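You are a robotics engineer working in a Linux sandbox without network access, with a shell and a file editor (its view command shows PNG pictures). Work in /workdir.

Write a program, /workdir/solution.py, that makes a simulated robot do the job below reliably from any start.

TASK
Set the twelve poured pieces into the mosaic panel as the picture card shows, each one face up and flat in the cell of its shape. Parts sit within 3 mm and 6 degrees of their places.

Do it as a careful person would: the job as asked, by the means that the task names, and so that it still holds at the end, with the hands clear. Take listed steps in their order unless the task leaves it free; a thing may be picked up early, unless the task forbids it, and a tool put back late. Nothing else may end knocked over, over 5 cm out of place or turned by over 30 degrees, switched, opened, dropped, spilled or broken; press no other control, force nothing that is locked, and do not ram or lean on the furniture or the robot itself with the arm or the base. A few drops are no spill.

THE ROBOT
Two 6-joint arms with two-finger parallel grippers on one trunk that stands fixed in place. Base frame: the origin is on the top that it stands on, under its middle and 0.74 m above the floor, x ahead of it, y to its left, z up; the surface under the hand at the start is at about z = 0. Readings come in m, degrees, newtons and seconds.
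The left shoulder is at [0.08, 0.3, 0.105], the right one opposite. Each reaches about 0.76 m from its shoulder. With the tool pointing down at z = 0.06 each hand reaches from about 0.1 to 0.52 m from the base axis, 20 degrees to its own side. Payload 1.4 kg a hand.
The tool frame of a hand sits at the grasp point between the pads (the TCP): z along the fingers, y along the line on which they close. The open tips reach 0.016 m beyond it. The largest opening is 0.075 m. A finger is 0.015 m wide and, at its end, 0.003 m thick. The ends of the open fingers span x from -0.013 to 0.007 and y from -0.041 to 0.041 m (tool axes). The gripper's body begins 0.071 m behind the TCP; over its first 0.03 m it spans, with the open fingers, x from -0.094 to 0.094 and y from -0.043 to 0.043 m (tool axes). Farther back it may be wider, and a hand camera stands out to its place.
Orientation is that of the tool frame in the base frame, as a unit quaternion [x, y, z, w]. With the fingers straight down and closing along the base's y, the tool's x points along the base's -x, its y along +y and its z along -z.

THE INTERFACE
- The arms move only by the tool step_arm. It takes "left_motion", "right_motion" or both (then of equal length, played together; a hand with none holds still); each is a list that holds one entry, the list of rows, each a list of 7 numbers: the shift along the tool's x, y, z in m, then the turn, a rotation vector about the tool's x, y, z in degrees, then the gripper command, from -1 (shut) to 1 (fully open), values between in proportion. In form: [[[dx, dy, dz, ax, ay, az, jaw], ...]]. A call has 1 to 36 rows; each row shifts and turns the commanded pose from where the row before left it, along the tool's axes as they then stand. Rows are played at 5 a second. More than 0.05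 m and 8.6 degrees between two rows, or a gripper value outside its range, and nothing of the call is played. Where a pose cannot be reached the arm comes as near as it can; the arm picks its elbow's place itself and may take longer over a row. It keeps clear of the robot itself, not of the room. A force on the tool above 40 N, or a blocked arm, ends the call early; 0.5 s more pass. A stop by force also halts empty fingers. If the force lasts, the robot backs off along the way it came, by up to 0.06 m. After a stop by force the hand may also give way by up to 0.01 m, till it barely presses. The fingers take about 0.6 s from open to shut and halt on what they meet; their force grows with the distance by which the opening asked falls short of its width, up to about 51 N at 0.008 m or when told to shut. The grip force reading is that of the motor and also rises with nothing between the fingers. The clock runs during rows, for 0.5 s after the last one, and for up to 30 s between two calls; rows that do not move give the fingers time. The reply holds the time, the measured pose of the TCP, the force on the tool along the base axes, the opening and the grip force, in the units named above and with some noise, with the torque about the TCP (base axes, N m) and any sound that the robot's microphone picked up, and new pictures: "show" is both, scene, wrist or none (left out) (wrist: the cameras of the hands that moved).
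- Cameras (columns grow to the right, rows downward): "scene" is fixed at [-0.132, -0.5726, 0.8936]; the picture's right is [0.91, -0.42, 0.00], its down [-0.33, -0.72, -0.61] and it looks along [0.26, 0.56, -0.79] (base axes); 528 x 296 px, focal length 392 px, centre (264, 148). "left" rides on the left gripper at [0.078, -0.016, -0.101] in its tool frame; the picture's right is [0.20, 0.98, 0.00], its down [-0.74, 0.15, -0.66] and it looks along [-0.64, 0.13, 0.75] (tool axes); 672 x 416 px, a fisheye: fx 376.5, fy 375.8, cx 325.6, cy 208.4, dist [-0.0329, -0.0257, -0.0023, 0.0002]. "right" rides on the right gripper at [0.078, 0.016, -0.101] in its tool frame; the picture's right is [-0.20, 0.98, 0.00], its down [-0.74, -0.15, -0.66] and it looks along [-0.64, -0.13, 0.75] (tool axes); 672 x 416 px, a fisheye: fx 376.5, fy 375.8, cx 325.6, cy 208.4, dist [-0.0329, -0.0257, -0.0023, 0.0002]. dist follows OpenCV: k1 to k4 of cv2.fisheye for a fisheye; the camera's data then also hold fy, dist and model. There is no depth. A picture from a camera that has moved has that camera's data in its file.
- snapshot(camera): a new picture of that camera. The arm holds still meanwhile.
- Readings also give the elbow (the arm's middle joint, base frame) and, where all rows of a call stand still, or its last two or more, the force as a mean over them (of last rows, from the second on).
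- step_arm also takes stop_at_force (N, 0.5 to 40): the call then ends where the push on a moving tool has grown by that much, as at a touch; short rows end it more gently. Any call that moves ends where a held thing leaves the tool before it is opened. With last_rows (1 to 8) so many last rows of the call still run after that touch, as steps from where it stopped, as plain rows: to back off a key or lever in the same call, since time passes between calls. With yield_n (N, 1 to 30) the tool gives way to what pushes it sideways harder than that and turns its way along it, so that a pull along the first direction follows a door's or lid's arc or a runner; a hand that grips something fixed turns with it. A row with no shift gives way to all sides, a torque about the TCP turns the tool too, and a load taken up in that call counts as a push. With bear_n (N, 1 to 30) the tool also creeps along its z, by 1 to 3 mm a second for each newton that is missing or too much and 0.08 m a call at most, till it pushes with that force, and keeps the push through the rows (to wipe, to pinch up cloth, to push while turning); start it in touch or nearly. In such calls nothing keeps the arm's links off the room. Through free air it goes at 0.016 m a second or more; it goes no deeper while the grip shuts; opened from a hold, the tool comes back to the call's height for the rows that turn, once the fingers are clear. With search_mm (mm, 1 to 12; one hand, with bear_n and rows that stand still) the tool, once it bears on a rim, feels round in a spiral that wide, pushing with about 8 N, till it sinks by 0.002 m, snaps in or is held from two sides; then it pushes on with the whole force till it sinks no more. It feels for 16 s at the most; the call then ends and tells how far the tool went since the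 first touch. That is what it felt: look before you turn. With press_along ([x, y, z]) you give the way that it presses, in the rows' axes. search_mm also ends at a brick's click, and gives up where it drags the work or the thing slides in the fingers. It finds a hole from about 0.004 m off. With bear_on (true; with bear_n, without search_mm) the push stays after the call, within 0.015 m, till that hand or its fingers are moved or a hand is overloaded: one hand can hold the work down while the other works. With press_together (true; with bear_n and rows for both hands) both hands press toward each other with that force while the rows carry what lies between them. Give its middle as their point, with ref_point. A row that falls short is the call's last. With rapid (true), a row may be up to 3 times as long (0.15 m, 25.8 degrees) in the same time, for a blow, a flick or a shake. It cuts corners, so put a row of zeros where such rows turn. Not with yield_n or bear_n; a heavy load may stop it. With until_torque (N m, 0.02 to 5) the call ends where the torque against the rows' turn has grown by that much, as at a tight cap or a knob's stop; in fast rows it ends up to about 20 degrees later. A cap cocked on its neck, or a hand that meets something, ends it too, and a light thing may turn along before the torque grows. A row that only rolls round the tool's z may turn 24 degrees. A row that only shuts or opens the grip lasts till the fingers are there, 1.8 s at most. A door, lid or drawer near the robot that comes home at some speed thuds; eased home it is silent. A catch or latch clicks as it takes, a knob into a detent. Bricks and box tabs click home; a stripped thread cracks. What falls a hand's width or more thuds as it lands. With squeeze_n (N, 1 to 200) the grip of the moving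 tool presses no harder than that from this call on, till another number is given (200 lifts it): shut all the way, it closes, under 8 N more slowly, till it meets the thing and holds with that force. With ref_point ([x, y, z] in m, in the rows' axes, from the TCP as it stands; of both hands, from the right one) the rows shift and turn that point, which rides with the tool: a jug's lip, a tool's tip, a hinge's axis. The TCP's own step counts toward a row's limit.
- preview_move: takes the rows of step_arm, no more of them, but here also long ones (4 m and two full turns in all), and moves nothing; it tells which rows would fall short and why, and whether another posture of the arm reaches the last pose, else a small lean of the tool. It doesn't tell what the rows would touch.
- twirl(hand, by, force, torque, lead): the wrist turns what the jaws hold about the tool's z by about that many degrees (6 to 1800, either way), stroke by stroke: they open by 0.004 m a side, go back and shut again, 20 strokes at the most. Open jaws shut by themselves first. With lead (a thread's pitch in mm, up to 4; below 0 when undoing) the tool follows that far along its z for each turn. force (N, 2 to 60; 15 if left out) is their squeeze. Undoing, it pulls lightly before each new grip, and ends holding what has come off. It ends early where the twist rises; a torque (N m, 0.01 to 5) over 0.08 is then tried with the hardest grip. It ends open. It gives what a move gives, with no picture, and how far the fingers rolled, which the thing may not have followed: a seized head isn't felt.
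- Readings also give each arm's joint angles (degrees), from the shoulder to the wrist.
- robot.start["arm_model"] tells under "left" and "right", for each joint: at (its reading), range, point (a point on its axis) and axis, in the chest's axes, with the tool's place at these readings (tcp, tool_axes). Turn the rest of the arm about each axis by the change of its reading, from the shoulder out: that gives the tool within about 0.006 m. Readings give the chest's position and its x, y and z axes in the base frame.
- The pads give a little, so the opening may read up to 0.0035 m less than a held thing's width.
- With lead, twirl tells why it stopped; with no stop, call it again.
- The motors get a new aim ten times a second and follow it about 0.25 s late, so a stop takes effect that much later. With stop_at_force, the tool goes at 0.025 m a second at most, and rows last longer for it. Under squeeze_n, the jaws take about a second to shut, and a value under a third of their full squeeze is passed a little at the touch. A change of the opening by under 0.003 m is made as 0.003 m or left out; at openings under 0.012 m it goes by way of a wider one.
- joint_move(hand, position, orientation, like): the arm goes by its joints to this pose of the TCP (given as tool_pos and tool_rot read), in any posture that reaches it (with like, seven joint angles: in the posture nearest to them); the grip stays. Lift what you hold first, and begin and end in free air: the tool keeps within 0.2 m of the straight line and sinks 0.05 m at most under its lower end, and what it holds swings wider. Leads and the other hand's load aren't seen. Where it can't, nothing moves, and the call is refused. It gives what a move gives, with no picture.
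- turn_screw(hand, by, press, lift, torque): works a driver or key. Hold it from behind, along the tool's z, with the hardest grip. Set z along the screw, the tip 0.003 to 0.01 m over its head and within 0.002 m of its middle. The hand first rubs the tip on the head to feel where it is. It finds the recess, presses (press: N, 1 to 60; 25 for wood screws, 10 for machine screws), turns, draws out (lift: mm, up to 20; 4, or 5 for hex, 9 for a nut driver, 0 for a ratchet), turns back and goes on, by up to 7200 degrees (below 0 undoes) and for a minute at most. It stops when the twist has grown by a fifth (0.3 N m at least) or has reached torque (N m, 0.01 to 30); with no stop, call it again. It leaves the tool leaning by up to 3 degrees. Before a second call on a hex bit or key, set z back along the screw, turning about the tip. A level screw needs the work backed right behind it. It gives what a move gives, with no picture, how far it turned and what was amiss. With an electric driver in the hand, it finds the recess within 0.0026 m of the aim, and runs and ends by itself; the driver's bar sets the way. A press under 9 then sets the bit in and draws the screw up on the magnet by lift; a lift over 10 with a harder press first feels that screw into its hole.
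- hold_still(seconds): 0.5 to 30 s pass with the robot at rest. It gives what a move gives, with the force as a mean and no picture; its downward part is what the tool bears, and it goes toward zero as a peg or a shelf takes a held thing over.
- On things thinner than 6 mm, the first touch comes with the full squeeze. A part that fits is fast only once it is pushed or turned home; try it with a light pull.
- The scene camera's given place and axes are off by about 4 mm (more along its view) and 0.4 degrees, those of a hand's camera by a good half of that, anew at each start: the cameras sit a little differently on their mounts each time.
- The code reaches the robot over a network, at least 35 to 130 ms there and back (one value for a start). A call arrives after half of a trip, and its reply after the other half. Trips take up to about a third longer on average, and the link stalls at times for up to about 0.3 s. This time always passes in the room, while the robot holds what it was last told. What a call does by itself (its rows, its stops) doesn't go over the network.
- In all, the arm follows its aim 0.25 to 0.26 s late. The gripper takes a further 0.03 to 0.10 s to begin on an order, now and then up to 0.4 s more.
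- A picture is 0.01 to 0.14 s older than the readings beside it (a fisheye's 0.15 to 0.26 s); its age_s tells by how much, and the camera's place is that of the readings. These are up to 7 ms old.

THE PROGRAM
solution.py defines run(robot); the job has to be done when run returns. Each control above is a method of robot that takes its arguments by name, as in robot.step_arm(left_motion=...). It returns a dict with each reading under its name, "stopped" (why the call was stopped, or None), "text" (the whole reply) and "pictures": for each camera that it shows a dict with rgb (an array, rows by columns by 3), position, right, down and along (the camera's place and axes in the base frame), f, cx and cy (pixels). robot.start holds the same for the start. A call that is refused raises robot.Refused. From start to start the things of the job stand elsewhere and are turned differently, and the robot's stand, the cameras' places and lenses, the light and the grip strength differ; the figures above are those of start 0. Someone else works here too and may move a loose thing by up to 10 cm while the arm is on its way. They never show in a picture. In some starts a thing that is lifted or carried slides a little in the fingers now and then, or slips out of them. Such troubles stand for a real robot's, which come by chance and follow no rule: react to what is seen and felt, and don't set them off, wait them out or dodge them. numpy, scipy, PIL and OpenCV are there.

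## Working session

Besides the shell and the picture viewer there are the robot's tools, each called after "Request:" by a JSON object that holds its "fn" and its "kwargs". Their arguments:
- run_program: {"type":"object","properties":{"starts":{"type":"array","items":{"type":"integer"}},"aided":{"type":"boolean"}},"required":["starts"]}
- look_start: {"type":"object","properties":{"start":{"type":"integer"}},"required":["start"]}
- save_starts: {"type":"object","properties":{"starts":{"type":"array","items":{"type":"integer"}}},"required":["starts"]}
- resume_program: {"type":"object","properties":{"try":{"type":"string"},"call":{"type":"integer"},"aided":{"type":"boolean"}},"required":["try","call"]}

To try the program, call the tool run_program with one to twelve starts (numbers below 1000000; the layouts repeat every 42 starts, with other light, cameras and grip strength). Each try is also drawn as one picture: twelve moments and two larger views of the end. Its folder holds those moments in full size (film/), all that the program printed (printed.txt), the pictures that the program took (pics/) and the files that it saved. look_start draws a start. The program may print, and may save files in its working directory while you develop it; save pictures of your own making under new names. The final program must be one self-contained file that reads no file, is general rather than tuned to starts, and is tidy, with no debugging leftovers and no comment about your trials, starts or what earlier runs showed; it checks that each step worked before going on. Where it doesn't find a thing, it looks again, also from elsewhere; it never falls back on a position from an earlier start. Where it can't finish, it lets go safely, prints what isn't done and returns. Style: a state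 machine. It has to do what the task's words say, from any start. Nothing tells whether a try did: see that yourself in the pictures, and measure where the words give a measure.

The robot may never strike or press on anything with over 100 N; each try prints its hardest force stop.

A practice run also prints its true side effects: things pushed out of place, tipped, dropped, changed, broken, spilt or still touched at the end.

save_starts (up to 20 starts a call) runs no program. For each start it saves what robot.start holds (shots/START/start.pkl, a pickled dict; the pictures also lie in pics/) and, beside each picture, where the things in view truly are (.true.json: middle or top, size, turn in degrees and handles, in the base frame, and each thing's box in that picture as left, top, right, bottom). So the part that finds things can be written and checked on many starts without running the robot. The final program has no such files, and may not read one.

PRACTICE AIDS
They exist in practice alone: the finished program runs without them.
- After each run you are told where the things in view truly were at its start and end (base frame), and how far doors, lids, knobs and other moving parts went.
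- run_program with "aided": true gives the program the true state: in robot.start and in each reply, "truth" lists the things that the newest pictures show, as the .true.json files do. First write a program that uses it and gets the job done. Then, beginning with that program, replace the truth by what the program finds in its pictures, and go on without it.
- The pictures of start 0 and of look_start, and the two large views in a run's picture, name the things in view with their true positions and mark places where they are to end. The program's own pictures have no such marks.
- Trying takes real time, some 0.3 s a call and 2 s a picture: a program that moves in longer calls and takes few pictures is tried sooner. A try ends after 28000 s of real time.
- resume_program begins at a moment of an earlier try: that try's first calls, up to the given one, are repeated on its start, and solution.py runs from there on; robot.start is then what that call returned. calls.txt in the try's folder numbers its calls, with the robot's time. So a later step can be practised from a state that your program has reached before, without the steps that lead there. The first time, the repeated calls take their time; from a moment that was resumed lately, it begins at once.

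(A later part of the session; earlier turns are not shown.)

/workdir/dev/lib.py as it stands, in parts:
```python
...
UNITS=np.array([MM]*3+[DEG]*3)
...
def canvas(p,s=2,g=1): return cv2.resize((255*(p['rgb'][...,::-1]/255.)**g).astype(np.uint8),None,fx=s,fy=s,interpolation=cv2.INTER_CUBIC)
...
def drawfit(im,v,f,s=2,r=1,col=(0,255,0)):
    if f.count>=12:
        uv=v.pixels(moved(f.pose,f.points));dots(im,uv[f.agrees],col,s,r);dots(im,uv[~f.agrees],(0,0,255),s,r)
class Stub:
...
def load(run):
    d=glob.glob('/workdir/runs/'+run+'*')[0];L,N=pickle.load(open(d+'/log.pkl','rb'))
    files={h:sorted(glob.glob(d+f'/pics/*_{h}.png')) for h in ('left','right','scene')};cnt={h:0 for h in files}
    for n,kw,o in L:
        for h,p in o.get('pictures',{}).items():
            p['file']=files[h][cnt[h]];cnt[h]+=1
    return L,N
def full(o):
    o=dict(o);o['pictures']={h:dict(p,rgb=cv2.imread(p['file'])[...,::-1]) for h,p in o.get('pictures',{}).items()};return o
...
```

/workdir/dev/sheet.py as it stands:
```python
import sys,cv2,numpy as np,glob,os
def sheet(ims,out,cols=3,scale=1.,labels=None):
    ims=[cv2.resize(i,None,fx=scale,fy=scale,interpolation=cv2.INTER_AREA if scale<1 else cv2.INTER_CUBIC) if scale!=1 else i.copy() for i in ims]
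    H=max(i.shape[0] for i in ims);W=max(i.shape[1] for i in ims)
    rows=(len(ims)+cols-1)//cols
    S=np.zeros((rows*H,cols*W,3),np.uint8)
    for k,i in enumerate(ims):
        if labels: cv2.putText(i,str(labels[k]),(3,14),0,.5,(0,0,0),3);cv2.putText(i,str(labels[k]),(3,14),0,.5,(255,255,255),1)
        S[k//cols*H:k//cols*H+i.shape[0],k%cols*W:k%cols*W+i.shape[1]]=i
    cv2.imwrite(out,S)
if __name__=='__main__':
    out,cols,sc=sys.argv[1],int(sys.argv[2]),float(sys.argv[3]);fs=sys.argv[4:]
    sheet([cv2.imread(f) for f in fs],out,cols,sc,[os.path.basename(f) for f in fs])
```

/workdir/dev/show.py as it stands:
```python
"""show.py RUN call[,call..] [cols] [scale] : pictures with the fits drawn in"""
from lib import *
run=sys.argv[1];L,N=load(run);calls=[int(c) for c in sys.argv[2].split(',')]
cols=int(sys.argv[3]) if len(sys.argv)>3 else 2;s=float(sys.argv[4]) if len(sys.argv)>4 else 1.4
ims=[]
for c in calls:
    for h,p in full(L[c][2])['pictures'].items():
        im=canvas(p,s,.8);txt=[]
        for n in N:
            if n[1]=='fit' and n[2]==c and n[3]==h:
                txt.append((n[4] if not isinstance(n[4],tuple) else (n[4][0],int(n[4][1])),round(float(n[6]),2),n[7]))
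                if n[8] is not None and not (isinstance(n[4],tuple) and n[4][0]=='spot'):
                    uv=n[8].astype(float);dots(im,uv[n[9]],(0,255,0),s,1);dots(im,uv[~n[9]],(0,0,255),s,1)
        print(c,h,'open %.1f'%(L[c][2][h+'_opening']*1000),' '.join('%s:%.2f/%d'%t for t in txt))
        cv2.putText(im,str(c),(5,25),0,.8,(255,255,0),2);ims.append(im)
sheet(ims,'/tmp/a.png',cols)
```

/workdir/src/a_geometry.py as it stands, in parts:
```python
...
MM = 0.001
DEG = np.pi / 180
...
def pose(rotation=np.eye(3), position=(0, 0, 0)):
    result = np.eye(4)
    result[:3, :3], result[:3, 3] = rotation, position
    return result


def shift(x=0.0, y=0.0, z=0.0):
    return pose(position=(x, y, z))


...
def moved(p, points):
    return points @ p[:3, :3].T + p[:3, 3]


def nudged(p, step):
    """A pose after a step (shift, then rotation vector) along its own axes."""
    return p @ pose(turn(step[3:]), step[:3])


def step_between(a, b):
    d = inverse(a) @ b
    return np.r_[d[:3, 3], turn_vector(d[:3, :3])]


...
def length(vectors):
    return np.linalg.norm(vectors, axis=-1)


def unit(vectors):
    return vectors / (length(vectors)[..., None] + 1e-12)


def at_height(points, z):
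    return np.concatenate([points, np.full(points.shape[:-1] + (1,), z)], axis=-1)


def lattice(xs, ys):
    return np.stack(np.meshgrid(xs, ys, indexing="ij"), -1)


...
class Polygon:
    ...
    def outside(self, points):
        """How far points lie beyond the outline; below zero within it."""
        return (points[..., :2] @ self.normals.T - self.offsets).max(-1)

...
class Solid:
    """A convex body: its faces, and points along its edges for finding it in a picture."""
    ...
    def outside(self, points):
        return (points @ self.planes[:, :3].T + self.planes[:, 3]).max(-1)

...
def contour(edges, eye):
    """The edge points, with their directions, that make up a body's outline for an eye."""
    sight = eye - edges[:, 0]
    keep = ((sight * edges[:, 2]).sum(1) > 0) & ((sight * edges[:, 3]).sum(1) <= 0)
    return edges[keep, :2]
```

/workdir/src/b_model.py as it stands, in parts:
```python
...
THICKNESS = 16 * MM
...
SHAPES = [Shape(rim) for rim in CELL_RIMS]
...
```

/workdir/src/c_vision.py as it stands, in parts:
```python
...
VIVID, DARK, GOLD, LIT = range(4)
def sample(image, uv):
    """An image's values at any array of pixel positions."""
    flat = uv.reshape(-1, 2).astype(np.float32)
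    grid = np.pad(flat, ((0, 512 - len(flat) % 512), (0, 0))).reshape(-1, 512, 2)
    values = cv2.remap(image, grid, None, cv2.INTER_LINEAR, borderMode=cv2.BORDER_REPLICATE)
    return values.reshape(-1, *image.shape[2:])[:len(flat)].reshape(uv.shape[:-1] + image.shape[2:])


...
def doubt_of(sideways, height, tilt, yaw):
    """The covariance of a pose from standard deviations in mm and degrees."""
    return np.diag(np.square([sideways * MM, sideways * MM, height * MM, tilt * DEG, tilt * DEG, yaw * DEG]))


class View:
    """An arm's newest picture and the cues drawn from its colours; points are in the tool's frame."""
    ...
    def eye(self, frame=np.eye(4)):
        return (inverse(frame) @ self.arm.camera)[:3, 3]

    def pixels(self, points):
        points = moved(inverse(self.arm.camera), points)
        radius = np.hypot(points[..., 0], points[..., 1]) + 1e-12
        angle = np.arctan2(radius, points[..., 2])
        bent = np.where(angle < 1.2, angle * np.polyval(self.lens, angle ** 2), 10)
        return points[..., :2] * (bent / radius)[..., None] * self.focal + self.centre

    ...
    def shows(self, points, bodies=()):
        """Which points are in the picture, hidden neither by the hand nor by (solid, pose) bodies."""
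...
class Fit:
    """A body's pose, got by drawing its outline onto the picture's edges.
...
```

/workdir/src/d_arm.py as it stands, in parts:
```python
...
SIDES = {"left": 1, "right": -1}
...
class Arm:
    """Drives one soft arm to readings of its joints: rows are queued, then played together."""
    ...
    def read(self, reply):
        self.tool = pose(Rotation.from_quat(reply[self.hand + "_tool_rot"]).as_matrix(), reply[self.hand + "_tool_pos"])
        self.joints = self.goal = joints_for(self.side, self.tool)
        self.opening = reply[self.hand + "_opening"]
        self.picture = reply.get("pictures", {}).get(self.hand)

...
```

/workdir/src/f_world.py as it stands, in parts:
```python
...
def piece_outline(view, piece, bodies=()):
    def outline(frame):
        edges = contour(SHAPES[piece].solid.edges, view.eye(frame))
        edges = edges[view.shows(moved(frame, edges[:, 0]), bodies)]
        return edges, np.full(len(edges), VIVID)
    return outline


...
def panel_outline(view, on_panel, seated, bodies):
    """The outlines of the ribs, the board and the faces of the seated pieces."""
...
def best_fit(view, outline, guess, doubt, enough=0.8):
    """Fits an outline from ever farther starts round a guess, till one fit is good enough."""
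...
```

```bash
cd /workdir/dev && tail -22 ../runs/011_start0/said.txt | head -8; cat > t.py <<'EOF'
from lib import *
L,N=load('011_start0')
for n in N:
    if n[1]=='update' and 165<n[0]<171: print(n[0],n[2],n[3],n[4]/UNITS,round(n[5]))
    if n[1]=='move' and n[0]>166: print(n[0],n[3]/DEG,n[4]/DEG,L[n[0]][2]['right_joint angles'],L[n[0]][2]['right_tool_pos'])
EOF
python t.py; python show.py 011_start0 169,170 2 1
```

```text
166   plan 9 -1 cost 4.8 None
167 choose 9
167   plan 9 -1 cost 4.9 [ 0.18 -0.16]
168 reach 9
170 search 9
Traceback (most recent call last):
  File "solution.py", line 1731, in run
    plain_run(r)
166 -1 12 [-0.76  0.09  0.85 -0.24  0.04 -0.05] 4
169 [  71.53   34.88   73.35   70.2   101.2  -107.36] [ 35.59 -28.46 139.6   68.88  91.2   38.55] [51.2, 11.5, 0.0, 105.7, 63.1, 93.6, 8.9] [0.2339, -0.0895, 0.0648]
170 [ 51.22  11.53 105.7   63.14  93.62   8.89] [ 35.59 -28.46 139.6   68.88  91.2   38.55] [35.8, -29.1, 0.0, 140.1, 68.8, 91.3, 38.9] [0.1344, -0.2169, 0.0629]
170 -1 12 [ 1.53  0.96  0.65  0.21 -0.86  0.35] 7
170 -1 12 [ 0.7   0.5   0.31  0.2  -0.16  0.06] 2
170 -1 9 [ 2.32  6.79 -7.17  0.93  0.72  0.6 ] 88
170 -1 9 [ 0.    0.   -7.17  0.94  0.71 -0.  ] 84
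170 right open 73.6 12:0.94/626 ('spot', 9):0.87/128 12:0.94/626 9:0.88/128
```

View /tmp/a.png

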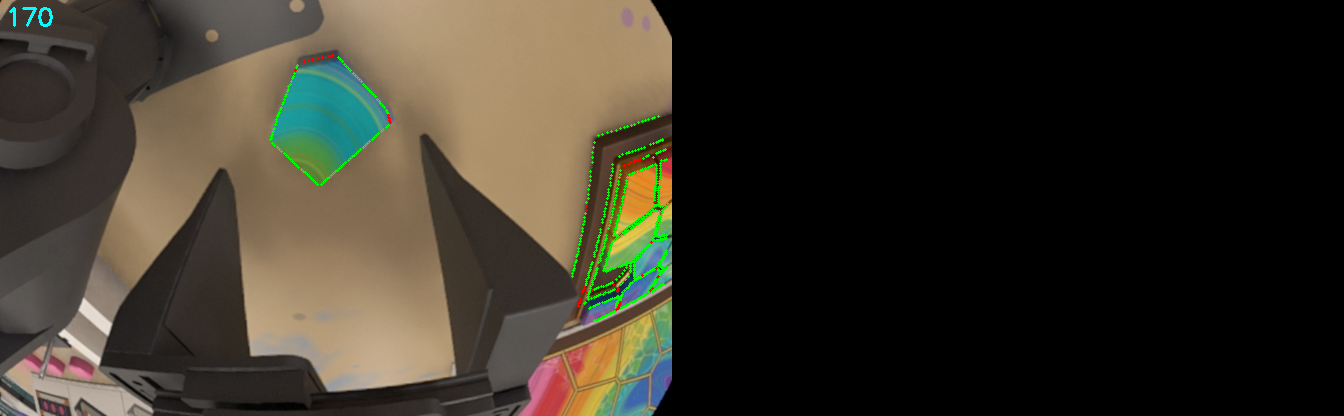

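```bash
cd /workdir/dev && cat >> lib.py <<'EOF'
def rig(run):
    L,N=load(run);arms={h:Arm(Stub(full(L[0][2])),h) for h in SIDES}
    for n in N:
        if n[1]=='camera': arms[n[2]].camera=n[3]
    def view(c):
        o=full(L[c][2]);h=[h for h in o['pictures'] if h!='scene'][0];arms[h].read(o);v=View(arms[h]);v.picture=arms[h].picture;return v
    return L,N,view
def crop(im,uv,s,r=90):
    c=(uv*s).astype(int);r=int(r*s);im=np.pad(im,((r,r),(r,r),(0,0)));return im[c[1]:c[1]+2*r,c[0]:c[0]+2*r].copy()
EOF
cat > t.py <<'EOF'
from lib import *
L,N,view=rig('011_start0');v=view(170)
P=[n[5] for n in N if n[1]=='fit' and n[0]==170 and n[4]==9][0]
ims=[]
for dz in (None,0,7,-7):
    im=canvas(v.picture,2.5,.6)
    if dz is not None:
        g=P@shift(*(unit(v.eye(P))*dz*MM));f=Fit(v,piece_outline(v,9),g,doubt_of(3,3,2,3),(3,2,2));print(dz,f.support,step_between(P,f.pose)/UNITS);drawfit(im,v,f,2.5)
    ims.append(crop(im,v.pixels(P[:3,3]),2.5))
sheet(ims,'/tmp/a.png',4)
EOF
python t.py
```

```text
0 0.859375 [ 0.47  0.4  -1.05  0.03 -0.14 -0.02]
7 0.8671875 [ 0.33  0.31 -0.8   0.26  0.25  0.09]
-7 0.8515625 [ 0.59  0.5  -1.3  -0.19 -0.49 -0.13]
```

View /tmp/a.png

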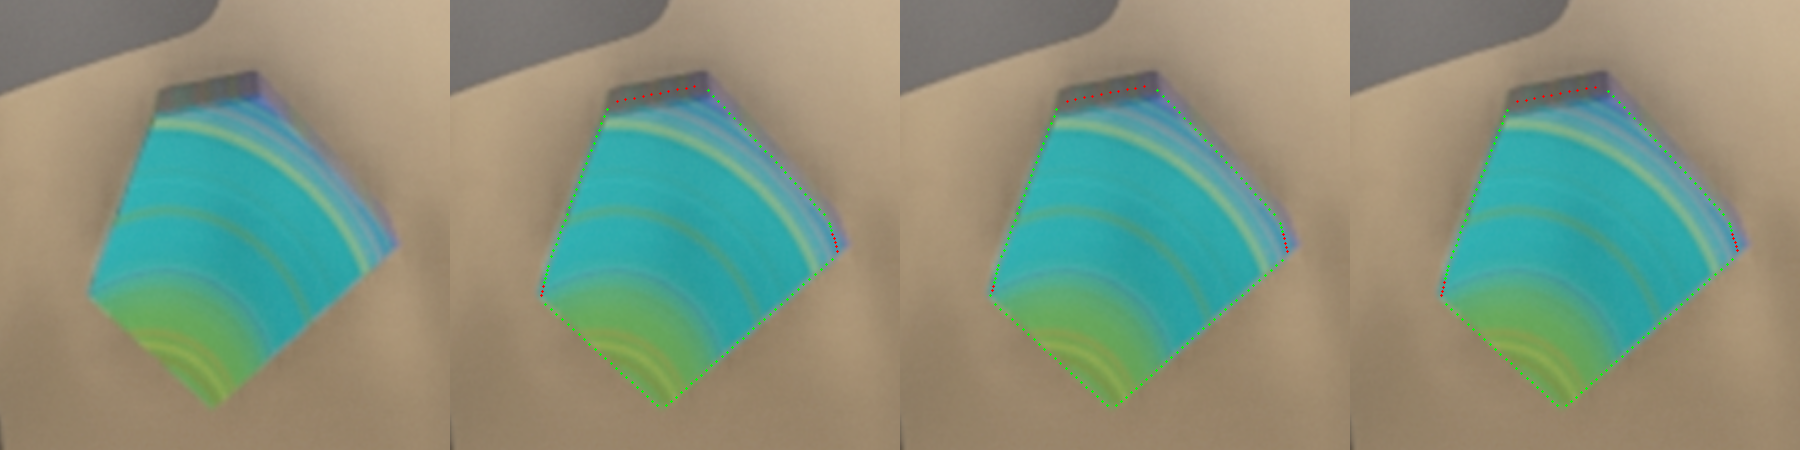

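```bash
cd /workdir/dev && cat > t.py <<'EOF'
from lib import *
def new_outline(view, piece, bodies=()):
    shape=SHAPES[piece]
    def outline(frame):
        eye=view.eye(frame)
        outer,lid=contour(shape.solid.edges,eye),contour(shape.lid.edges,eye)
        lid=lid[(np.cross(lid[:,1],[0,0,1])*(eye-lid[:,0])).sum(1)*SG>0.1*length(eye)]
        edges=np.concatenate([outer,lid]);cue=np.r_[np.full(len(outer),VIVID),np.full(len(lid),LIT)]
        shown=view.shows(moved(frame,edges[:,0]),bodies)
        return edges[shown],cue[shown]
    return outline
L,N,view=rig('011_start0');v=view(170)
P=[n[5] for n in N if n[1]=='fit' and n[0]==170 and n[4]==9][0]
for SG in (1,-1): print(SG,new_outline(v,9)(P)[0][128:,0].mean(0),v.eye(P))
SG=1 if len(sys.argv)<2 else int(sys.argv[1])
for sh in SHAPES: sh.lid=Solid(sh.lid.corners)
rng=np.random.default_rng(0);ims=[];R={0:[],1:[]}
for run in ('011_start0','011_start15','011_start2','011_start37'):
    L,N,view=rig(run);said=open(glob.glob('/workdir/runs/'+run+'*')[0]+'/said.txt').read().split('\n')
    pc={int(l.split()[0]):int(l.split()[2]) for l in said if len(l.split())==3 and l.split()[1] in('reach','grip','carry','insert')}
    for n in N:
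        if n[1]=='fit' and n[0]>18 and n[0]%3==2 and not isinstance(n[4],tuple) and n[4] not in(12,'find panel'):
            k=pc[max(c for c in pc if c<=n[0])] if n[4]=='held' else n[4]
            if n[4]=='held' and n[0] in pc: k=pc[max(c for c in pc if c<n[0])]
            if length(n[5][:3,3])>0.12: continue
            v=view(n[2]);res=[]
            for m,ol in enumerate((piece_outline,new_outline)):
                F=[best_fit(v,ol(v,k),nudged(n[5],rng.normal(0,1,6)*[3*MM,3*MM,MM,.7*DEG,.7*DEG,2*DEG]),doubt_of(6,2.5,2,5)) for _ in range(4)]
                S=np.array([step_between(n[5],f.pose)/UNITS for f in F]);R[m].append(np.r_[S.std(0),S.mean(0),np.mean([f.support for f in F])]);res.append(F[0])
            if np.abs(R[1][-1][6:12]).max()>1.2:
                print(run,n[0],n[4],R[0][-1][6:],R[1][-1][6:])
                for f in res:
                    im=canvas(v.picture,1.5,.6);drawfit(im,v,f,1.5);ims.append(crop(im,v.pixels(moved(f.pose,np.array([0,0,.008]))),1.5,95))
for m in R: A=np.array(R[m]);print(m,len(A),'spread',np.sqrt((A[:,:6]**2).mean(0)),'mean',A[:,6:].mean(0),'rms',np.sqrt((A[:,6:12]**2).mean(0)),np.sort(A[:,12])[:6])
sheet(ims[:18],'/tmp/a.png',6)
EOF
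python t.py
```

```text
1 [-0.02 -0.    0.01] [-0.07 -0.06  0.17]
-1 [0.01 0.01 0.01] [-0.07 -0.06  0.17]
011_start0 23 held [-0.17 -0.14  0.28 -0.17  0.43  0.07  1.  ] [-0.23 -0.26  0.6  -2.24 -0.99 -0.82  0.99]
011_start0 26 held [-1.5  -1.42  1.91 -0.58 -0.22 -0.3   0.95] [-0.15 -0.24  0.5  -3.01 -1.22 -1.04  0.98]
011_start0 29 held [-3.48 -3.4   4.62 -0.75 -0.35 -0.26  0.92] [-0.58 -0.57  1.11 -2.88 -0.51 -0.74  0.91]
011_start0 38 held [ 0.91 -2.51  2.26  1.82  1.12  0.42  0.92] [ 0.18 -0.25 -0.35  5.55 -0.3  -0.14  0.91]
011_start0 41 held [ 0.03 -0.05  0.07 -0.21 -0.09 -0.05  0.97] [ 0.28 -0.5   0.29  1.81 -0.74 -0.3   0.9 ]
011_start0 47 10 [ 0.14  0.08  0.2   0.18 -0.41 -0.    0.99] [ 0.34  0.18  0.48  0.35 -1.37  0.19  0.93]
011_start0 62 held [ 0.16  0.16 -0.71 -1.42 -0.42 -0.29  0.76] [ 0.04 -2.51  1.34 -2.03 -0.66 -0.29  0.75]
011_start0 65 held [-0.09 -0.35  0.47 -0.52  0.2   0.17  0.8 ] [-0.2  -0.66  0.91 -1.91  1.48  0.75  0.85]
011_start0 77 held [ 0.03  0.06 -0.02  0.91 -0.04 -0.16  0.89] [-0.05  0.03  0.24 -1.48 -0.38 -0.16  0.83]
011_start0 92 held [-0.03  0.   -0.03 -0.21  0.21  0.11  0.92] [-0.16 -0.08 -0.22  1.42  0.48  0.06  0.8 ]
011_start0 122 held [-0.01  0.04  0.04  0.07  0.05 -0.03  1.  ] [-0.1  -0.39 -0.46 -1.25  0.09  0.03  0.96]
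011_start0 131 0 [ 0.04  0.05  0.09  0.09 -0.18 -0.    0.98] [ 0.04  0.25  0.39  1.38  1.18 -0.49  0.97]
011_start0 152 held [ 0.04  0.24  0.26  0.23  0.07 -0.01  0.91] [ 0.01 -0.08  0.25 -1.42  0.03  0.03  0.85]
011_start0 164 held [-1.58  0.38  1.13  0.03  0.3  -0.01  0.81] [-1.57  0.34  0.68  0.71  2.51 -0.6   0.81]
011_start0 170 9 [ 0.47  0.4  -1.05 -0.12 -0.13 -0.05  0.87] [-2.09 -0.93  2.11  0.96 -1.67 -0.5   0.83]
011_start15 20 10 [ 0.1   0.04  0.14  0.09 -0.55  0.03  0.96] [-0.13 -0.05 -0.16 -0.13  1.51 -0.09  0.93]
011_start15 44 held [ 0.8   0.51  1.67 -1.09 -2.88  0.53  0.84] [ 0.56  0.46  1.3  -1.08 -0.95  0.38  0.88]
011_start15 71 held [-0.75 -0.44  0.83 -1.01  0.61 -0.51  1.  ] [-0.17 -0.28  0.29 -0.65 -1.26 -0.34  0.82]
011_start15 80 held [-0.02 -0.2   0.23 -0.2   0.02  0.04  0.93] [-0.25  0.6  -0.7   1.24  0.94  0.65  0.92]
011_start15 83 held [-0.1   2.49 -2.27  3.47  0.94  0.45  1.  ] [-0.13  2.61 -2.38  3.79  1.09  0.48  0.87]
011_start15 95 held [ 0.66  5.67  0.28 -0.32  0.11  0.16  0.63] [ 0.4  -3.17  0.72 -0.57 -0.06 -0.02  0.79]
011_start15 101 held [-0.04  0.07  0.08  0.12  0.21 -0.14  1.  ] [ 0.07 -0.47 -0.49 -1.74 -0.15  0.15  0.97]
011_start15 122 held [ 0.07 -0.14 -0.1  -0.06 -0.11  0.32  0.84] [-0.23  2.3   0.45 -4.51 -0.13  0.06  0.73]
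011_start15 125 held [-0.03  0.04 -0.02 -0.4  -0.27  0.42  0.85] [ 0.06  2.44  0.19 -5.74 -0.84  2.01  0.74]
011_start15 128 held [-0.2   0.62  0.5   0.55  0.03  0.26  0.84] [-0.05  2.6  -0.13 -6.94 -1.36  2.17  0.74]
011_start15 140 held [-0.34  4.59 -0.48  1.68  0.64 -0.66  0.83] [-0.26 -0.37  0.41 -1.81  1.1   0.29  0.91]
011_start15 152 held [ 0.6  -0.47  1.49  1.17 -1.77 -1.29  0.92] [ 0.66 -0.51  1.54  0.91 -3.03 -1.14  0.93]
011_start15 161 held [ 0.47 -0.28  1.07 -0.34 -1.96 -0.25  0.71] [-0.19 -0.32  1.67 -2.49  0.45 -0.25  0.77]
011_start15 164 held [ 0.93 -1.92  3.06  0.47  0.88  0.27  0.81] [ 0.92 -2.03  3.21 -0.84  0.72  0.34  0.83]
011_start15 167 held [-0.04 -0.02 -0.04 -0.53 -0.53 -0.17  0.68] [-0.03 -0.05  0.03 -1.25 -0.63 -0.37  0.75]
011_start15 173 7 [-0.01 -0.04  0.03 -0.06  0.05  0.01  0.95] [-0.05  0.75 -0.65  1.22  0.38  0.33  0.93]
011_start15 176 held [-0.71 -3.09  2.48 -2.84  0.19  0.48  0.86] [-1.03 -1.64  1.15 -0.99  1.62  1.47  0.82]
011_start15 179 held [-0.11  0.28 -0.13 -0.06  0.3   0.22  0.84] [-0.25 -5.76  1.72  2.54  0.69 -0.68  0.66]
011_start15 182 held [-0.05  0.23 -0.19  0.21  0.15  0.15  0.96] [-0.39  1.92 -1.59  1.93  1.14  1.26  0.93]
011_start15 191 held [-0.22 -0.03  0.23 -0.13  0.61 -0.04  1.  ] [ 0.44 -0.01 -0.5   0.02 -1.76 -0.06  1.  ]
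011_start15 194 held [-0.28  0.1   0.36  0.23  1.29  0.35  0.89] [-2.11 -0.31  1.72  1.15 -0.32  1.12  0.66]
011_start2 32 held [-0.32  1.13  0.81 -2.54  0.2  -0.52  0.87] [-1.55  3.34  4.15  1.29 -0.28  0.06  0.86]
011_start2 59 held [-0.02  0.1   0.09  0.07  0.13 -0.11  0.96] [-0.06 -0.52 -0.51 -1.33 -0.06 -0.19  0.8 ]
011_start2 74 held [-0.16 -0.03  0.13 -0.12  0.3  -0.02  0.99] [ 0.43  0.3  -0.43  0.79 -1.45  0.4   0.98]
011_start2 92 held [-0.16 -0.23  0.36 -0.15  0.36  0.17  0.96] [ 0.09  0.2  -0.17  1.47 -0.39 -0.23  0.91]
011_start2 113 held [ 1.03  0.5   0.29  0.63 -1.42  0.97  0.82] [ 1.4   0.5  -0.03  0.95 -1.67  0.74  0.83]
011_start2 116 8 [ 0.54  0.34 -0.75  0.09 -2.53 -0.2   0.97] [ 0.49  0.27 -0.63  0.19 -2.44 -0.38  0.97]
011_start2 125 11 [-0.04 -0.16  0.11 -0.91  0.14  0.08  1.  ] [-0.05  0.36 -0.43  1.49  0.29 -0.03  1.  ]
011_start2 146 held [-0.22  0.46  0.89  1.22 -0.84  0.56  0.97] [-0.19  0.63  0.91  3.49  0.23  0.07  0.96]
011_start2 149 held [ 0.17  0.55 -1.3  -1.33 -0.26  0.32  0.75] [-0.09  1.4   0.03  0.12 -0.04  0.04  0.82]
011_start2 161 held [ 0.01  0.03 -0.03  0.07 -0.   -0.05  0.77] [-0.47 -8.4   2.61  8.34  1.67  2.85  0.68]
011_start37 20 4 [ 0.15  0.13 -0.34  0.16 -0.61 -0.08  0.97] [ 0.08 -0.12  0.03 -1.22 -1.51 -0.36  0.99]
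011_start37 38 10 [ 0.07  0.06  0.1   0.2  -0.13 -0.08  0.98] [-0.28 -0.15 -0.41  0.01  1.57 -0.21  0.93]
011_start37 62 held [ 1.74 -3.41  4.14  0.11 -0.05 -0.27  0.87] [ 2.1  -4.1   5.25 -2.43 -1.13 -0.71  0.94]
011_start37 71 held [-0.01  0.12 -0.15  0.44 -0.1  -0.09  0.98] [-0.01  0.32 -0.42  1.41 -0.54 -0.5   0.98]
011_start37 80 held [ 0.56 -1.    1.49 -1.98  1.41  0.93  0.89] [ 0.86 -0.75  1.85  0.68  0.26  0.2   0.88]
011_start37 98 held [ 0.21 -1.83  1.39 -0.1   0.81  0.23  0.87] [ 0.31 -1.94  1.57 -0.91  0.53  0.25  0.79]
011_start37 113 held [-0.24 -0.29  0.56 -0.68  0.09 -0.08  0.88] [-0.77 -0.47  1.44  0.1   2.61  0.4   0.84]
0 149 spread [0.34 0.49 0.52 0.36 0.48 0.19] mean [0.01 0.01 0.28 0.02 0.01 0.01 0.93] rms [0.62 0.95 0.98 0.72 0.61 0.26] [0.59 0.61 0.63 0.68 0.69 0.71]
1 149 spread [0.34 0.79 0.52 0.84 0.29 0.18] mean [-0.02 -0.12  0.14 -0.06 -0.03  0.05  0.91] rms [0.44 1.15 0.88 1.57 0.81 0.48] [0.66 0.66 0.67 0.68 0.73 0.74]
```

View /tmp/a.png

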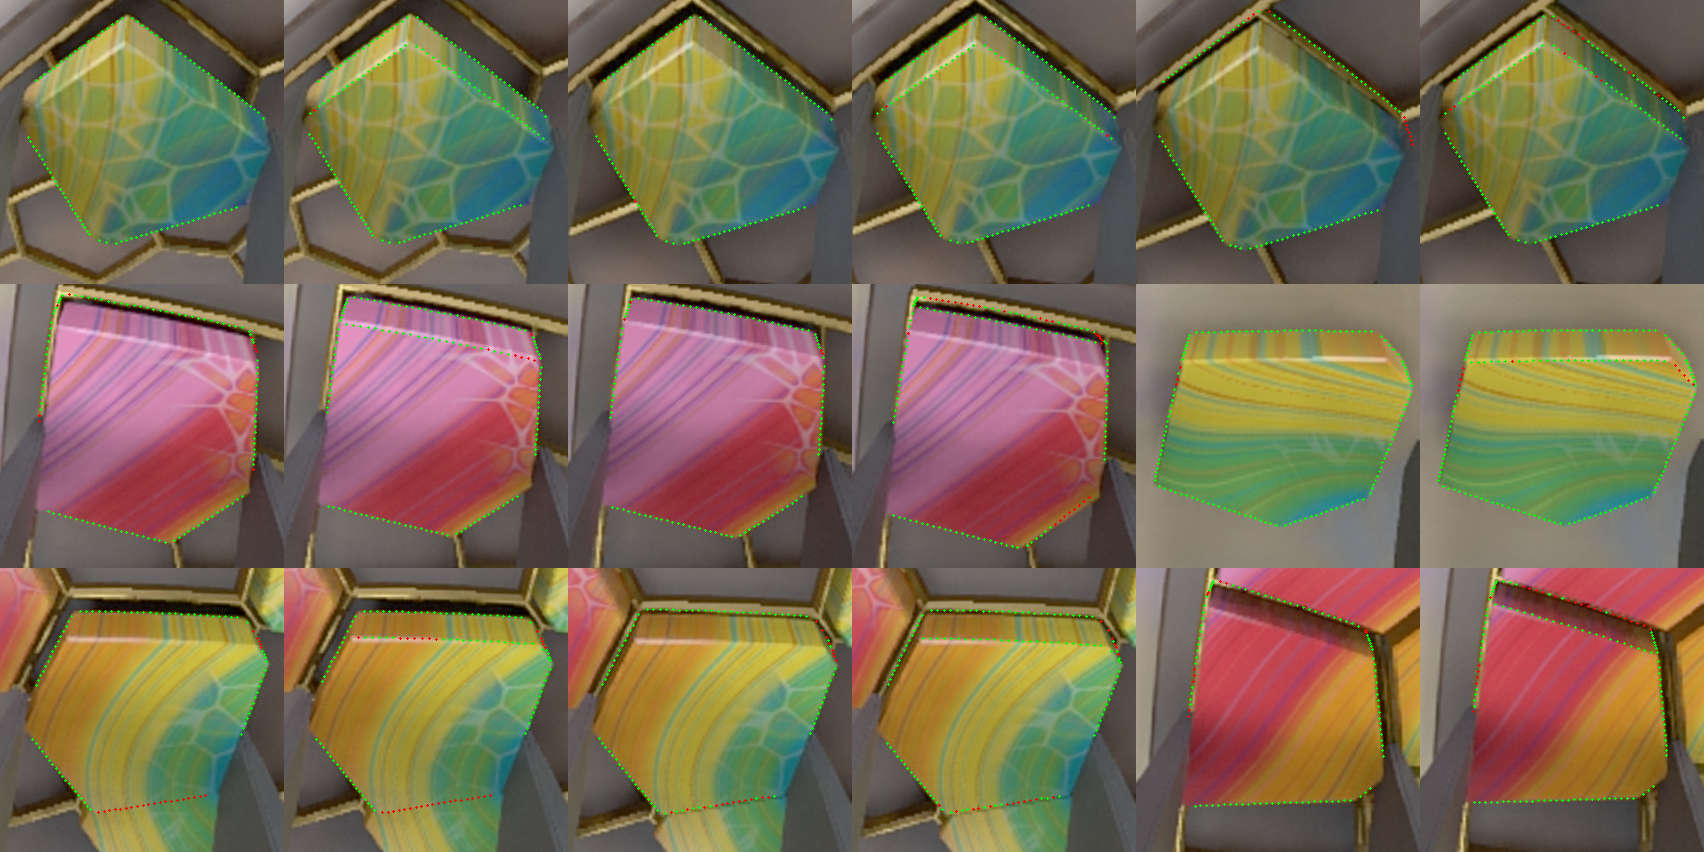

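```bash
cd /workdir/dev && cat >> lib.py <<'EOF'
def said(run): return [l for l in open(glob.glob('/workdir/runs/'+run+'*')[0]+'/said.txt').read().split('\n') if l and l[0].isdigit()]
def carries(run,N):
    """[(piece,[(call,pose)...])]"""
    S=said(run);starts=[(int(l.split()[0]),int(l.split()[2])) for l in S if l.split()[1]=='grip'];out={}
    for n in N:
        if n[1]=='fit' and n[4]=='held': out.setdefault(max(s for s in starts if s[0]<n[0]),[]).append((n[2],n[5]))
    return [(k[1],v) for k,v in out.items()]
EOF
cat > t.py <<'EOF'
from lib import *
rng=np.random.default_rng(0);D={};ST=[]
for run in ('011_start0','011_start15','011_start2','011_start37'):
    L,N,view=rig(run)
    for k,seq in carries(run,N):
        V=[view(c) for c,_ in seq[:4]];base=[v.cues[...,0].copy() for v in V];line=[]
        for name,wd in (('old',0),('dark',0.5)):
            for v,b in zip(V,base): v.cues[...,0]=b+wd*v.tones[...,1]/255
            F=[best_fit(v,piece_outline(v,k),nudged(seq[0][1],rng.normal(0,1,6)*[MM,MM,MM,.7*DEG,.7*DEG,DEG]),doubt_of(2,1.5,1.2,6)) for v in V[:2]]
            e=step_between(F[0].pose,F[1].pose)/UNITS;D.setdefault(name,[]).append(e)
            if np.abs(e).max()>1.3: print(run,k,seq[0][0],name,e,F[0].support,F[1].support)
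            if wd:
                for v,(c,_) in zip(V[1:],seq[1:]):
                    st=Fit(v,piece_outline(v,k),F[0].pose,doubt_of(.1,.1,.1,.1),(2,));sl=best_fit(v,piece_outline(v,k),F[0].pose,doubt_of(4,3,10,8))
                    sh=Fit(v,piece_outline(v,k),shift(x=MM)@F[0].pose,doubt_of(.1,.1,.1,.1),(2,))
                    ST.append((st.support,sl.support,sh.support))
                    if sl.support>st.support+.1: print('   switch',run,k,c,'%.2f %.2f'%(st.support,sl.support),step_between(F[0].pose,sl.pose)/UNITS)
for n,d in D.items(): print(n,np.sqrt((np.array(d)**2).mean(0)),np.median(np.abs(d),0))
print(np.percentile(np.array(ST),[0,5,25,50,75,95,100],axis=0).T)
EOF
python t.py
```

```text
   switch 011_start0 6 60 0.70 0.82 [-0.44 -2.43  2.37  1.89  0.76  0.78]
   switch 011_start0 7 77 0.75 0.90 [-0.51 -2.8   3.36 -1.92  0.36  0.58]
011_start0 4 122 old [-0.38 -2.44 -0.33  2.43  1.9  -0.87] 1.0 0.8585858585858586
011_start0 4 122 dark [-0.34  0.26  2.4   5.48  1.54  0.3 ] 1.0 0.9797979797979798
   switch 011_start0 4 126 0.39 1.00 [-0.32  0.75  2.88  6.21  1.73  0.24]
011_start0 2 160 dark [-0.28  0.36  0.44  1.33 -0.23  0.15] 1.0 1.0
   switch 011_start15 7 63 0.73 0.93 [ 1.07 -2.45  3.34  0.26 -0.5  -0.32]
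011_start15 8 70 old [-1.18 -0.76  1.1  -1.44  0.5  -0.68] 0.9782608695652174 1.0
011_start15 8 70 dark [-0.94 -0.71  0.9  -1.31 -0.27 -0.59] 0.9891304347826086 1.0
   switch 011_start15 8 73 0.58 0.99 [-2.01 -1.02  1.76 -1.21 -1.12 -0.8 ]
   switch 011_start15 2 95 0.78 0.89 [-1.18 -3.74  6.58  4.44  1.47  0.46]
011_start15 11 101 old [-0.53  0.46  0.7  -1.37  0.3  -0.28] 1.0 0.9157894736842105
   switch 011_start15 4 122 0.62 0.81 [ 0.56 -1.83 -0.3   3.24 -0.32  0.82]
011_start15 5 147 dark [-0.55 -1.4  -0.43  0.79  1.08  0.18] 1.0 0.6571428571428571
011_start15 7 157 old [-0.13 -0.13  0.36  1.54  0.63 -0.16] 1.0 0.7961165048543689
011_start15 7 157 dark [ 0.02 -4.97 -0.78 -0.9   0.12 -0.21] 1.0 0.4485981308411215
011_start15 7 174 old [-0.49 -1.45  0.95 -0.79  0.21  0.61] 0.9504950495049505 0.8415841584158416
011_start15 7 174 dark [-0.95  0.4  -0.61  0.77  1.6   1.82] 0.9611650485436893 0.85
   switch 011_start15 7 176 0.50 0.88 [-1.14 -3.69  2.46 -2.08  0.8   1.58]
   switch 011_start15 7 177 0.27 0.80 [ -2.02  -8.73   8.58 -10.46   1.89   1.46]
   switch 011_start2 9 112 0.38 0.66 [ 0.7   0.46 -1.55 -0.1  -4.55  0.69]
   switch 011_start2 9 113 0.70 0.91 [-1.11  0.34  1.73  0.02 -3.39  0.74]
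   switch 011_start2 11 131 0.61 0.93 [ -0.2   -2.65   3.31 -10.54   1.64   2.81]
011_start2 11 143 old [ 0.59 -0.17 -0.38 -0.63 -1.52  0.63] 1.0 0.9263157894736842
011_start2 11 143 dark [ 0.6  -0.24 -0.44 -0.97 -1.61  0.65] 1.0 0.9368421052631579
   switch 011_start2 11 160 0.69 0.87 [-0.25 -2.97  2.89 -7.51 -0.21  0.62]
   switch 011_start2 11 161 0.64 0.76 [ -0.82   1.64   0.22 -10.56   3.57   6.74]
011_start37 7 59 dark [ 0.12 -0.88  1.5  -0.45 -0.15 -0.15] 1.0 0.9313725490196079
   switch 011_start37 9 69 0.72 0.96 [ 0.78 -1.06  0.93  1.97 -3.64 -2.51]
   switch 011_start37 8 89 0.53 0.90 [ 0.01 -0.37  1.05 -9.2   0.22  1.25]
011_start37 2 96 old [ 0.25 -0.62  1.23 -1.41 -0.53 -0.03] 1.0 0.9514563106796117
   switch 011_start37 2 99 0.68 0.91 [ 3.67 -6.49 10.37  5.16 -6.54 -3.45]
old [0.35 0.51 0.58 0.68 0.58 0.35] [0.14 0.27 0.36 0.33 0.28 0.18]
dark [0.4  0.8  0.69 0.97 0.62 0.41] [0.15 0.29 0.49 0.54 0.34 0.18]
[[0.27 0.64 0.84 0.93 0.98 1.   1.  ]
 [0.55 0.71 0.82 0.9  0.96 1.   1.  ]
 [0.16 0.3  0.45 0.55 0.75 0.95 1.  ]]
```

```bash
cd /workdir/dev && cat > t.py <<'EOF'
from lib import *
def grain(v,uv):
    hp=v.colour[...,:2]/(v.colour[...,2:]+20);hp=cv2.GaussianBlur(hp,(0,0),0.8)-cv2.GaussianBlur(hp,(0,0),3)
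    return [unit(sample(hp,uv+d).ravel()) for d in np.array([(0,0),(1.5,0),(-1.5,0),(0,1.5),(0,-1.5),(0,3),(3,0)])]
for run in ('011_start0','011_start15','011_start2','011_start37'):
    L,N,view=rig(run);kind={int(l.split()[0]):l.split()[1][0] for l in said(run) if l.split()[1] in('near','in')}
    for k,seq in carries(run,N):
        V=[view(c) for c,_ in seq[:5]];P=seq[0][1];pts=lattice(*[np.arange(-32,33)*MM]*2);pts=moved(P,at_height(pts[SHAPES[k].outline.outside(pts)<-2.5*MM],THICKNESS))
        uv=V[0].pixels(pts[V[0].shows(pts)]);ref=grain(V[0],uv)[0]
        print(run[9:],k,seq[0][0],' | '.join(kind.get(c,'t')+' %.2f %.2f'%(lambda s:(s[0],max(s[1:5])))([g@ref for g in grain(v,uv)]) for v,(c,_) in zip(V[1:],seq[1:])),'  3px',np.array(grain(V[0],uv)[5:])@ref)
EOF
python t.py
```

```text
0 1 22 t 0.93 0.82 | n 0.93 0.82 | i 0.93 0.81 | n 0.93 0.82   3px [0.6  0.28]
0 3 36 t 0.99 0.82 | n 0.99 0.82 | i 0.99 0.82 | n 0.99 0.82   3px [0.22 0.43]
0 10 48 t 0.98 0.96 | n 0.99 0.97 | i 0.99 0.97 | n 0.99 0.97   3px [0.08 0.91]
0 6 58 t 0.98 0.87 | n 0.98 0.86 | i 0.98 0.86 | n 0.97 0.84   3px [0.59 0.22]
0 7 74 t 0.95 0.82 | n 0.98 0.86 | i 0.98 0.86 | n 0.98 0.86   3px [0.42 0.36]
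0 5 89 t 0.99 0.87 | n 0.96 0.83 | i 0.96 0.83   3px [0.19 0.57]
0 11 99 t 0.93 0.84 | n 0.94 0.84 | i 0.92 0.82   3px [0.59 0.47]
0 8 110 t 0.75 0.74 | n 0.77 0.76 | i 0.77 0.77 | n 0.77 0.77   3px [0.72 0.27]
0 4 122 t 0.04 0.22   3px [0.14 0.78]
0 0 134 t 0.98 0.85   3px [0.57 0.36]
0 0 142 t 0.97 0.87 | n 0.98 0.88 | i 0.98 0.89   3px [0.29 0.65]
0 4 151 t 0.66 0.61 | n 0.58 0.53 | n 0.59 0.54 | i 0.54 0.51   3px [0.13 0.78]
0 2 160 t 0.99 0.84 | n 0.98 0.84 | n 0.98 0.84 | i 0.98 0.84   3px [0.21 0.5 ]
15 10 22 t 0.77 0.89 | n 0.78 0.90 | i 0.78 0.89   3px [0.2  0.92]
15 6 31 t 0.98 0.92 | n 0.97 0.91 | i 0.98 0.92   3px [0.35 0.77]
15 3 42 t 0.97 0.81 | n 0.96 0.80 | i 0.97 0.81   3px [0.34 0.4 ]
15 1 50 t 0.98 0.87 | n 0.99 0.87 | i 0.99 0.87   3px [0.53 0.41]
15 7 60 t 0.96 0.86 | n 0.98 0.87 | t 0.98 0.88 | t 0.99 0.87   3px [0.54 0.39]
15 8 70 t 0.93 0.90 | n 0.95 0.90 | i 0.96 0.91   3px [0.31 0.79]
15 7 79 t 0.96 0.83 | n 0.97 0.86 | t 0.97 0.85 | t 0.99 0.86   3px [0.46 0.45]
15 2 92 t 0.97 0.82 | n 0.97 0.81 | i 0.97 0.81   3px [0.34 0.47]
15 11 101 t 0.96 0.84 | n 0.95 0.84 | i 0.95 0.84   3px [0.54 0.47]
15 9 109 t 0.88 0.81 | n 0.88 0.80 | i 0.89 0.81 | n 0.88 0.80   3px [0.57 0.33]
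15 4 119 t 0.93 0.87 | n 0.88 0.81 | i 0.87 0.80 | n 0.78 0.71   3px [0.16 0.76]
15 0 137 t 0.91 0.77 | n 0.94 0.78 | i 0.95 0.79   3px [0.46 0.43]
15 5 147 t 0.96 0.81 | n 0.96 0.81 | i 0.97 0.82 | n 0.96 0.81   3px [0.53 0.38]
15 7 157 t 0.95 0.85 | n 0.95 0.85 | i 0.96 0.85 | n 0.96 0.85   3px [0.59 0.29]
15 7 174 t 0.81 0.71 | n 0.77 0.65 | i 0.71 0.60 | n 0.78 0.66   3px [0.31 0.63]
15 7 191 t 0.99 0.95 | n 0.99 0.96 | i 0.99 0.96   3px [0.04 0.85]
2 10 22 t 0.99 0.91 | n 0.99 0.91 | i 0.99 0.91 | n 0.99 0.91   3px [0.66 0.14]
2 6 38 t 0.97 0.87 | n 0.98 0.88 | i 0.97 0.88 | n 0.97 0.88   3px [0.65 0.34]
2 7 50 t 0.96 0.84 | n 0.96 0.84 | i 0.96 0.83   3px [0.43 0.4 ]
2 5 58 t 0.94 0.84 | n 0.91 0.80 | i 0.90 0.80   3px [0.17 0.66]
2 1 66 t 0.94 0.81 | n 0.94 0.81 | i 0.95 0.82   3px [0.41 0.54]
2 0 74 t 0.97 0.88 | n 0.94 0.85 | i 0.94 0.84   3px [0.29 0.67]
2 3 82 t 0.98 0.87 | n 0.97 0.88 | i 0.97 0.88   3px [0.63 0.11]
2 2 91 t 0.92 0.75 | n 0.92 0.75 | i 0.92 0.75   3px [0.46 0.23]
2 4 101 t 0.75 0.66 | n 0.71 0.61 | i 0.71 0.60   3px [0.26 0.58]
2 9 110 t 0.93 0.87 | n 0.91 0.86 | i 0.92 0.87   3px [0.13 0.77]
2 8 119 t 0.96 0.92 | n 0.96 0.92 | i 0.96 0.92   3px [0.84 0.11]
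2 11 127 t 0.91 0.78 | n 0.90 0.77 | i 0.90 0.77 | t 0.91 0.78   3px [0.38 0.43]
2 11 143 t 0.92 0.82 | n 0.92 0.82 | i 0.95 0.85 | n 0.93 0.82   3px [0.58 0.42]
2 11 157 t 0.42 0.40 | n 0.42 0.40 | i 0.41 0.39   3px [0.49 0.45]
37 4 22 t 0.98 0.91 | n 0.98 0.91 | i 0.98 0.91   3px [0.29 0.74]
37 5 30 t 0.97 0.82 | n 0.97 0.83 | i 0.97 0.83   3px [0.32 0.54]
37 10 40 t 0.92 0.90 | n 0.91 0.89 | i 0.91 0.88   3px [0.14 0.91]
37 3 51 t 0.65 0.56 | n 0.67 0.58 | i 0.70 0.60   3px [0.22 0.58]
37 7 59 t 0.93 0.83 | n 0.95 0.85 | i 0.95 0.85   3px [0.47 0.41]
37 9 67 t 0.87 0.87 | n 0.90 0.88 | i 0.90 0.88 | n 0.90 0.88   3px [0.77 0.12]
37 0 78 t 0.93 0.84 | n 0.90 0.80 | i 0.88 0.80   3px [0.37 0.62]
37 8 86 t 0.96 0.93 | n 0.95 0.93 | i 0.95 0.93   3px [0.77 0.24]
37 2 96 t 0.98 0.87 | n 0.98 0.88 | i 0.98 0.88   3px [0.17 0.64]
37 1 105 t 0.90 0.80   3px [0.4  0.57]
37 1 112 t 0.85 0.76 | n 0.85 0.76 | i 0.86 0.76   3px [0.62 0.31]
```

```bash
cd /workdir/dev && cat > t.py <<'EOF'
from lib import *
L,N,view=rig('011_start15');ims=[]
for c,seated,held in ((82,[10,6,3,1,8],7),(63,[10,6,3,1],7),(193,[0,1,2,3,4,5,6,8,9,10,11],7)):
    v=view(c);P=[n[5] for n in N if n[1]=='fit' and n[0]==c and n[4]==12][-1];H=[n[5] for n in N if n[1]=='fit' and n[0]==c and n[4]=='held'][-1]
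    on={k:SHAPES[k].seat for k in seated};B=[(SHAPES[held].solid,H)]
    for name,ol in (('all',panel_outline(v,on,seated,B)),('ribs',panel_outline(v,on,[],B))):
        for d in (doubt_of(1,1,.5,.5),doubt_of(5,5,3,3)):
            for r in ((14,9,5,3,2),(5,3,2,2)):
                f=Fit(v,ol,P,d,r);print(c,name,r[0],'%.2f'%f.support,f.count,step_between(P@SHAPES[held].seat,f.pose@SHAPES[held].seat)/UNITS)
    if c!=63: im=canvas(v.picture,2,.6);drawfit(im,v,f,2);ims.append(im[:620,420:])
    print([ (n[0],n[4]/UNITS,round(n[5])) for n in N if n[1]=='update' and n[0]==c])
sheet(ims,'/tmp/a.png',2)
EOF
python t.py
```

```text
82 all 14 0.78 610 [ 0.24  0.53 -0.92  0.34  0.39  0.33]
82 all 5 0.79 610 [ 0.24  0.53 -0.92  0.34  0.39  0.34]
82 all 14 0.78 609 [ 0.23  0.57 -0.96  0.36  0.41  0.36]
82 all 5 0.78 609 [ 0.23  0.56 -0.96  0.36  0.4   0.35]
82 ribs 14 0.82 357 [ 0.34  0.61 -1.24  0.45  0.45  0.37]
82 ribs 5 0.82 358 [ 0.33  0.62 -1.24  0.45  0.45  0.38]
82 ribs 14 0.82 358 [ 0.34  0.65 -1.29  0.46  0.47  0.38]
82 ribs 5 0.82 357 [ 0.33  0.66 -1.29  0.46  0.47  0.39]
[(82, array([-0.21, -0.38, -0.15, -0.01, -0.06,  0.09]), 0)]
63 all 14 0.82 641 [ 0.06 -0.09 -0.05  0.08  0.01 -0.03]
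63 all 5 0.82 642 [ 0.06 -0.09 -0.04  0.08  0.01 -0.03]
63 all 14 0.82 641 [ 0.06 -0.08 -0.05  0.08  0.01 -0.03]
63 all 5 0.82 641 [ 0.06 -0.09 -0.04  0.08  0.01 -0.03]
63 ribs 14 0.81 432 [ 0.12 -0.03 -0.4   0.25  0.1  -0.03]
63 ribs 5 0.82 431 [ 0.12 -0.04 -0.39  0.25  0.1  -0.04]
63 ribs 14 0.81 432 [ 0.11 -0.03 -0.41  0.26  0.1  -0.03]
63 ribs 5 0.82 431 [ 0.11 -0.05 -0.4   0.26  0.1  -0.04]
[(63, array([-0.06,  0.49,  0.27,  0.16, -0.13, -0.1 ]), 2)]
193 all 14 0.65 311 [ 0.25  0.47  0.18 -0.59  0.3  -0.23]
193 all 5 0.64 310 [ 0.26  0.5   0.16 -0.63  0.31 -0.23]
193 all 14 0.65 310 [ 0.27  0.52  0.14 -0.68  0.34 -0.26]
193 all 5 0.65 312 [ 0.29  0.56  0.12 -0.72  0.32 -0.27]
193 ribs 14 0.78 68 [ 0.4   0.11 -0.7   0.37  0.16  0.1 ]
193 ribs 5 0.79 72 [ 0.68  0.26 -0.75  0.26  0.2   0.16]
193 ribs 14 0.80 65 [ 1.99  0.37 -0.78  0.19  0.22  0.19]
193 ribs 5 0.80 65 [ 2.09  0.39 -0.78  0.15  0.24  0.15]
[(193, array([-0.62,  0.05,  0.24,  0.3 , -0.07,  0.1 ]), 2)]
```

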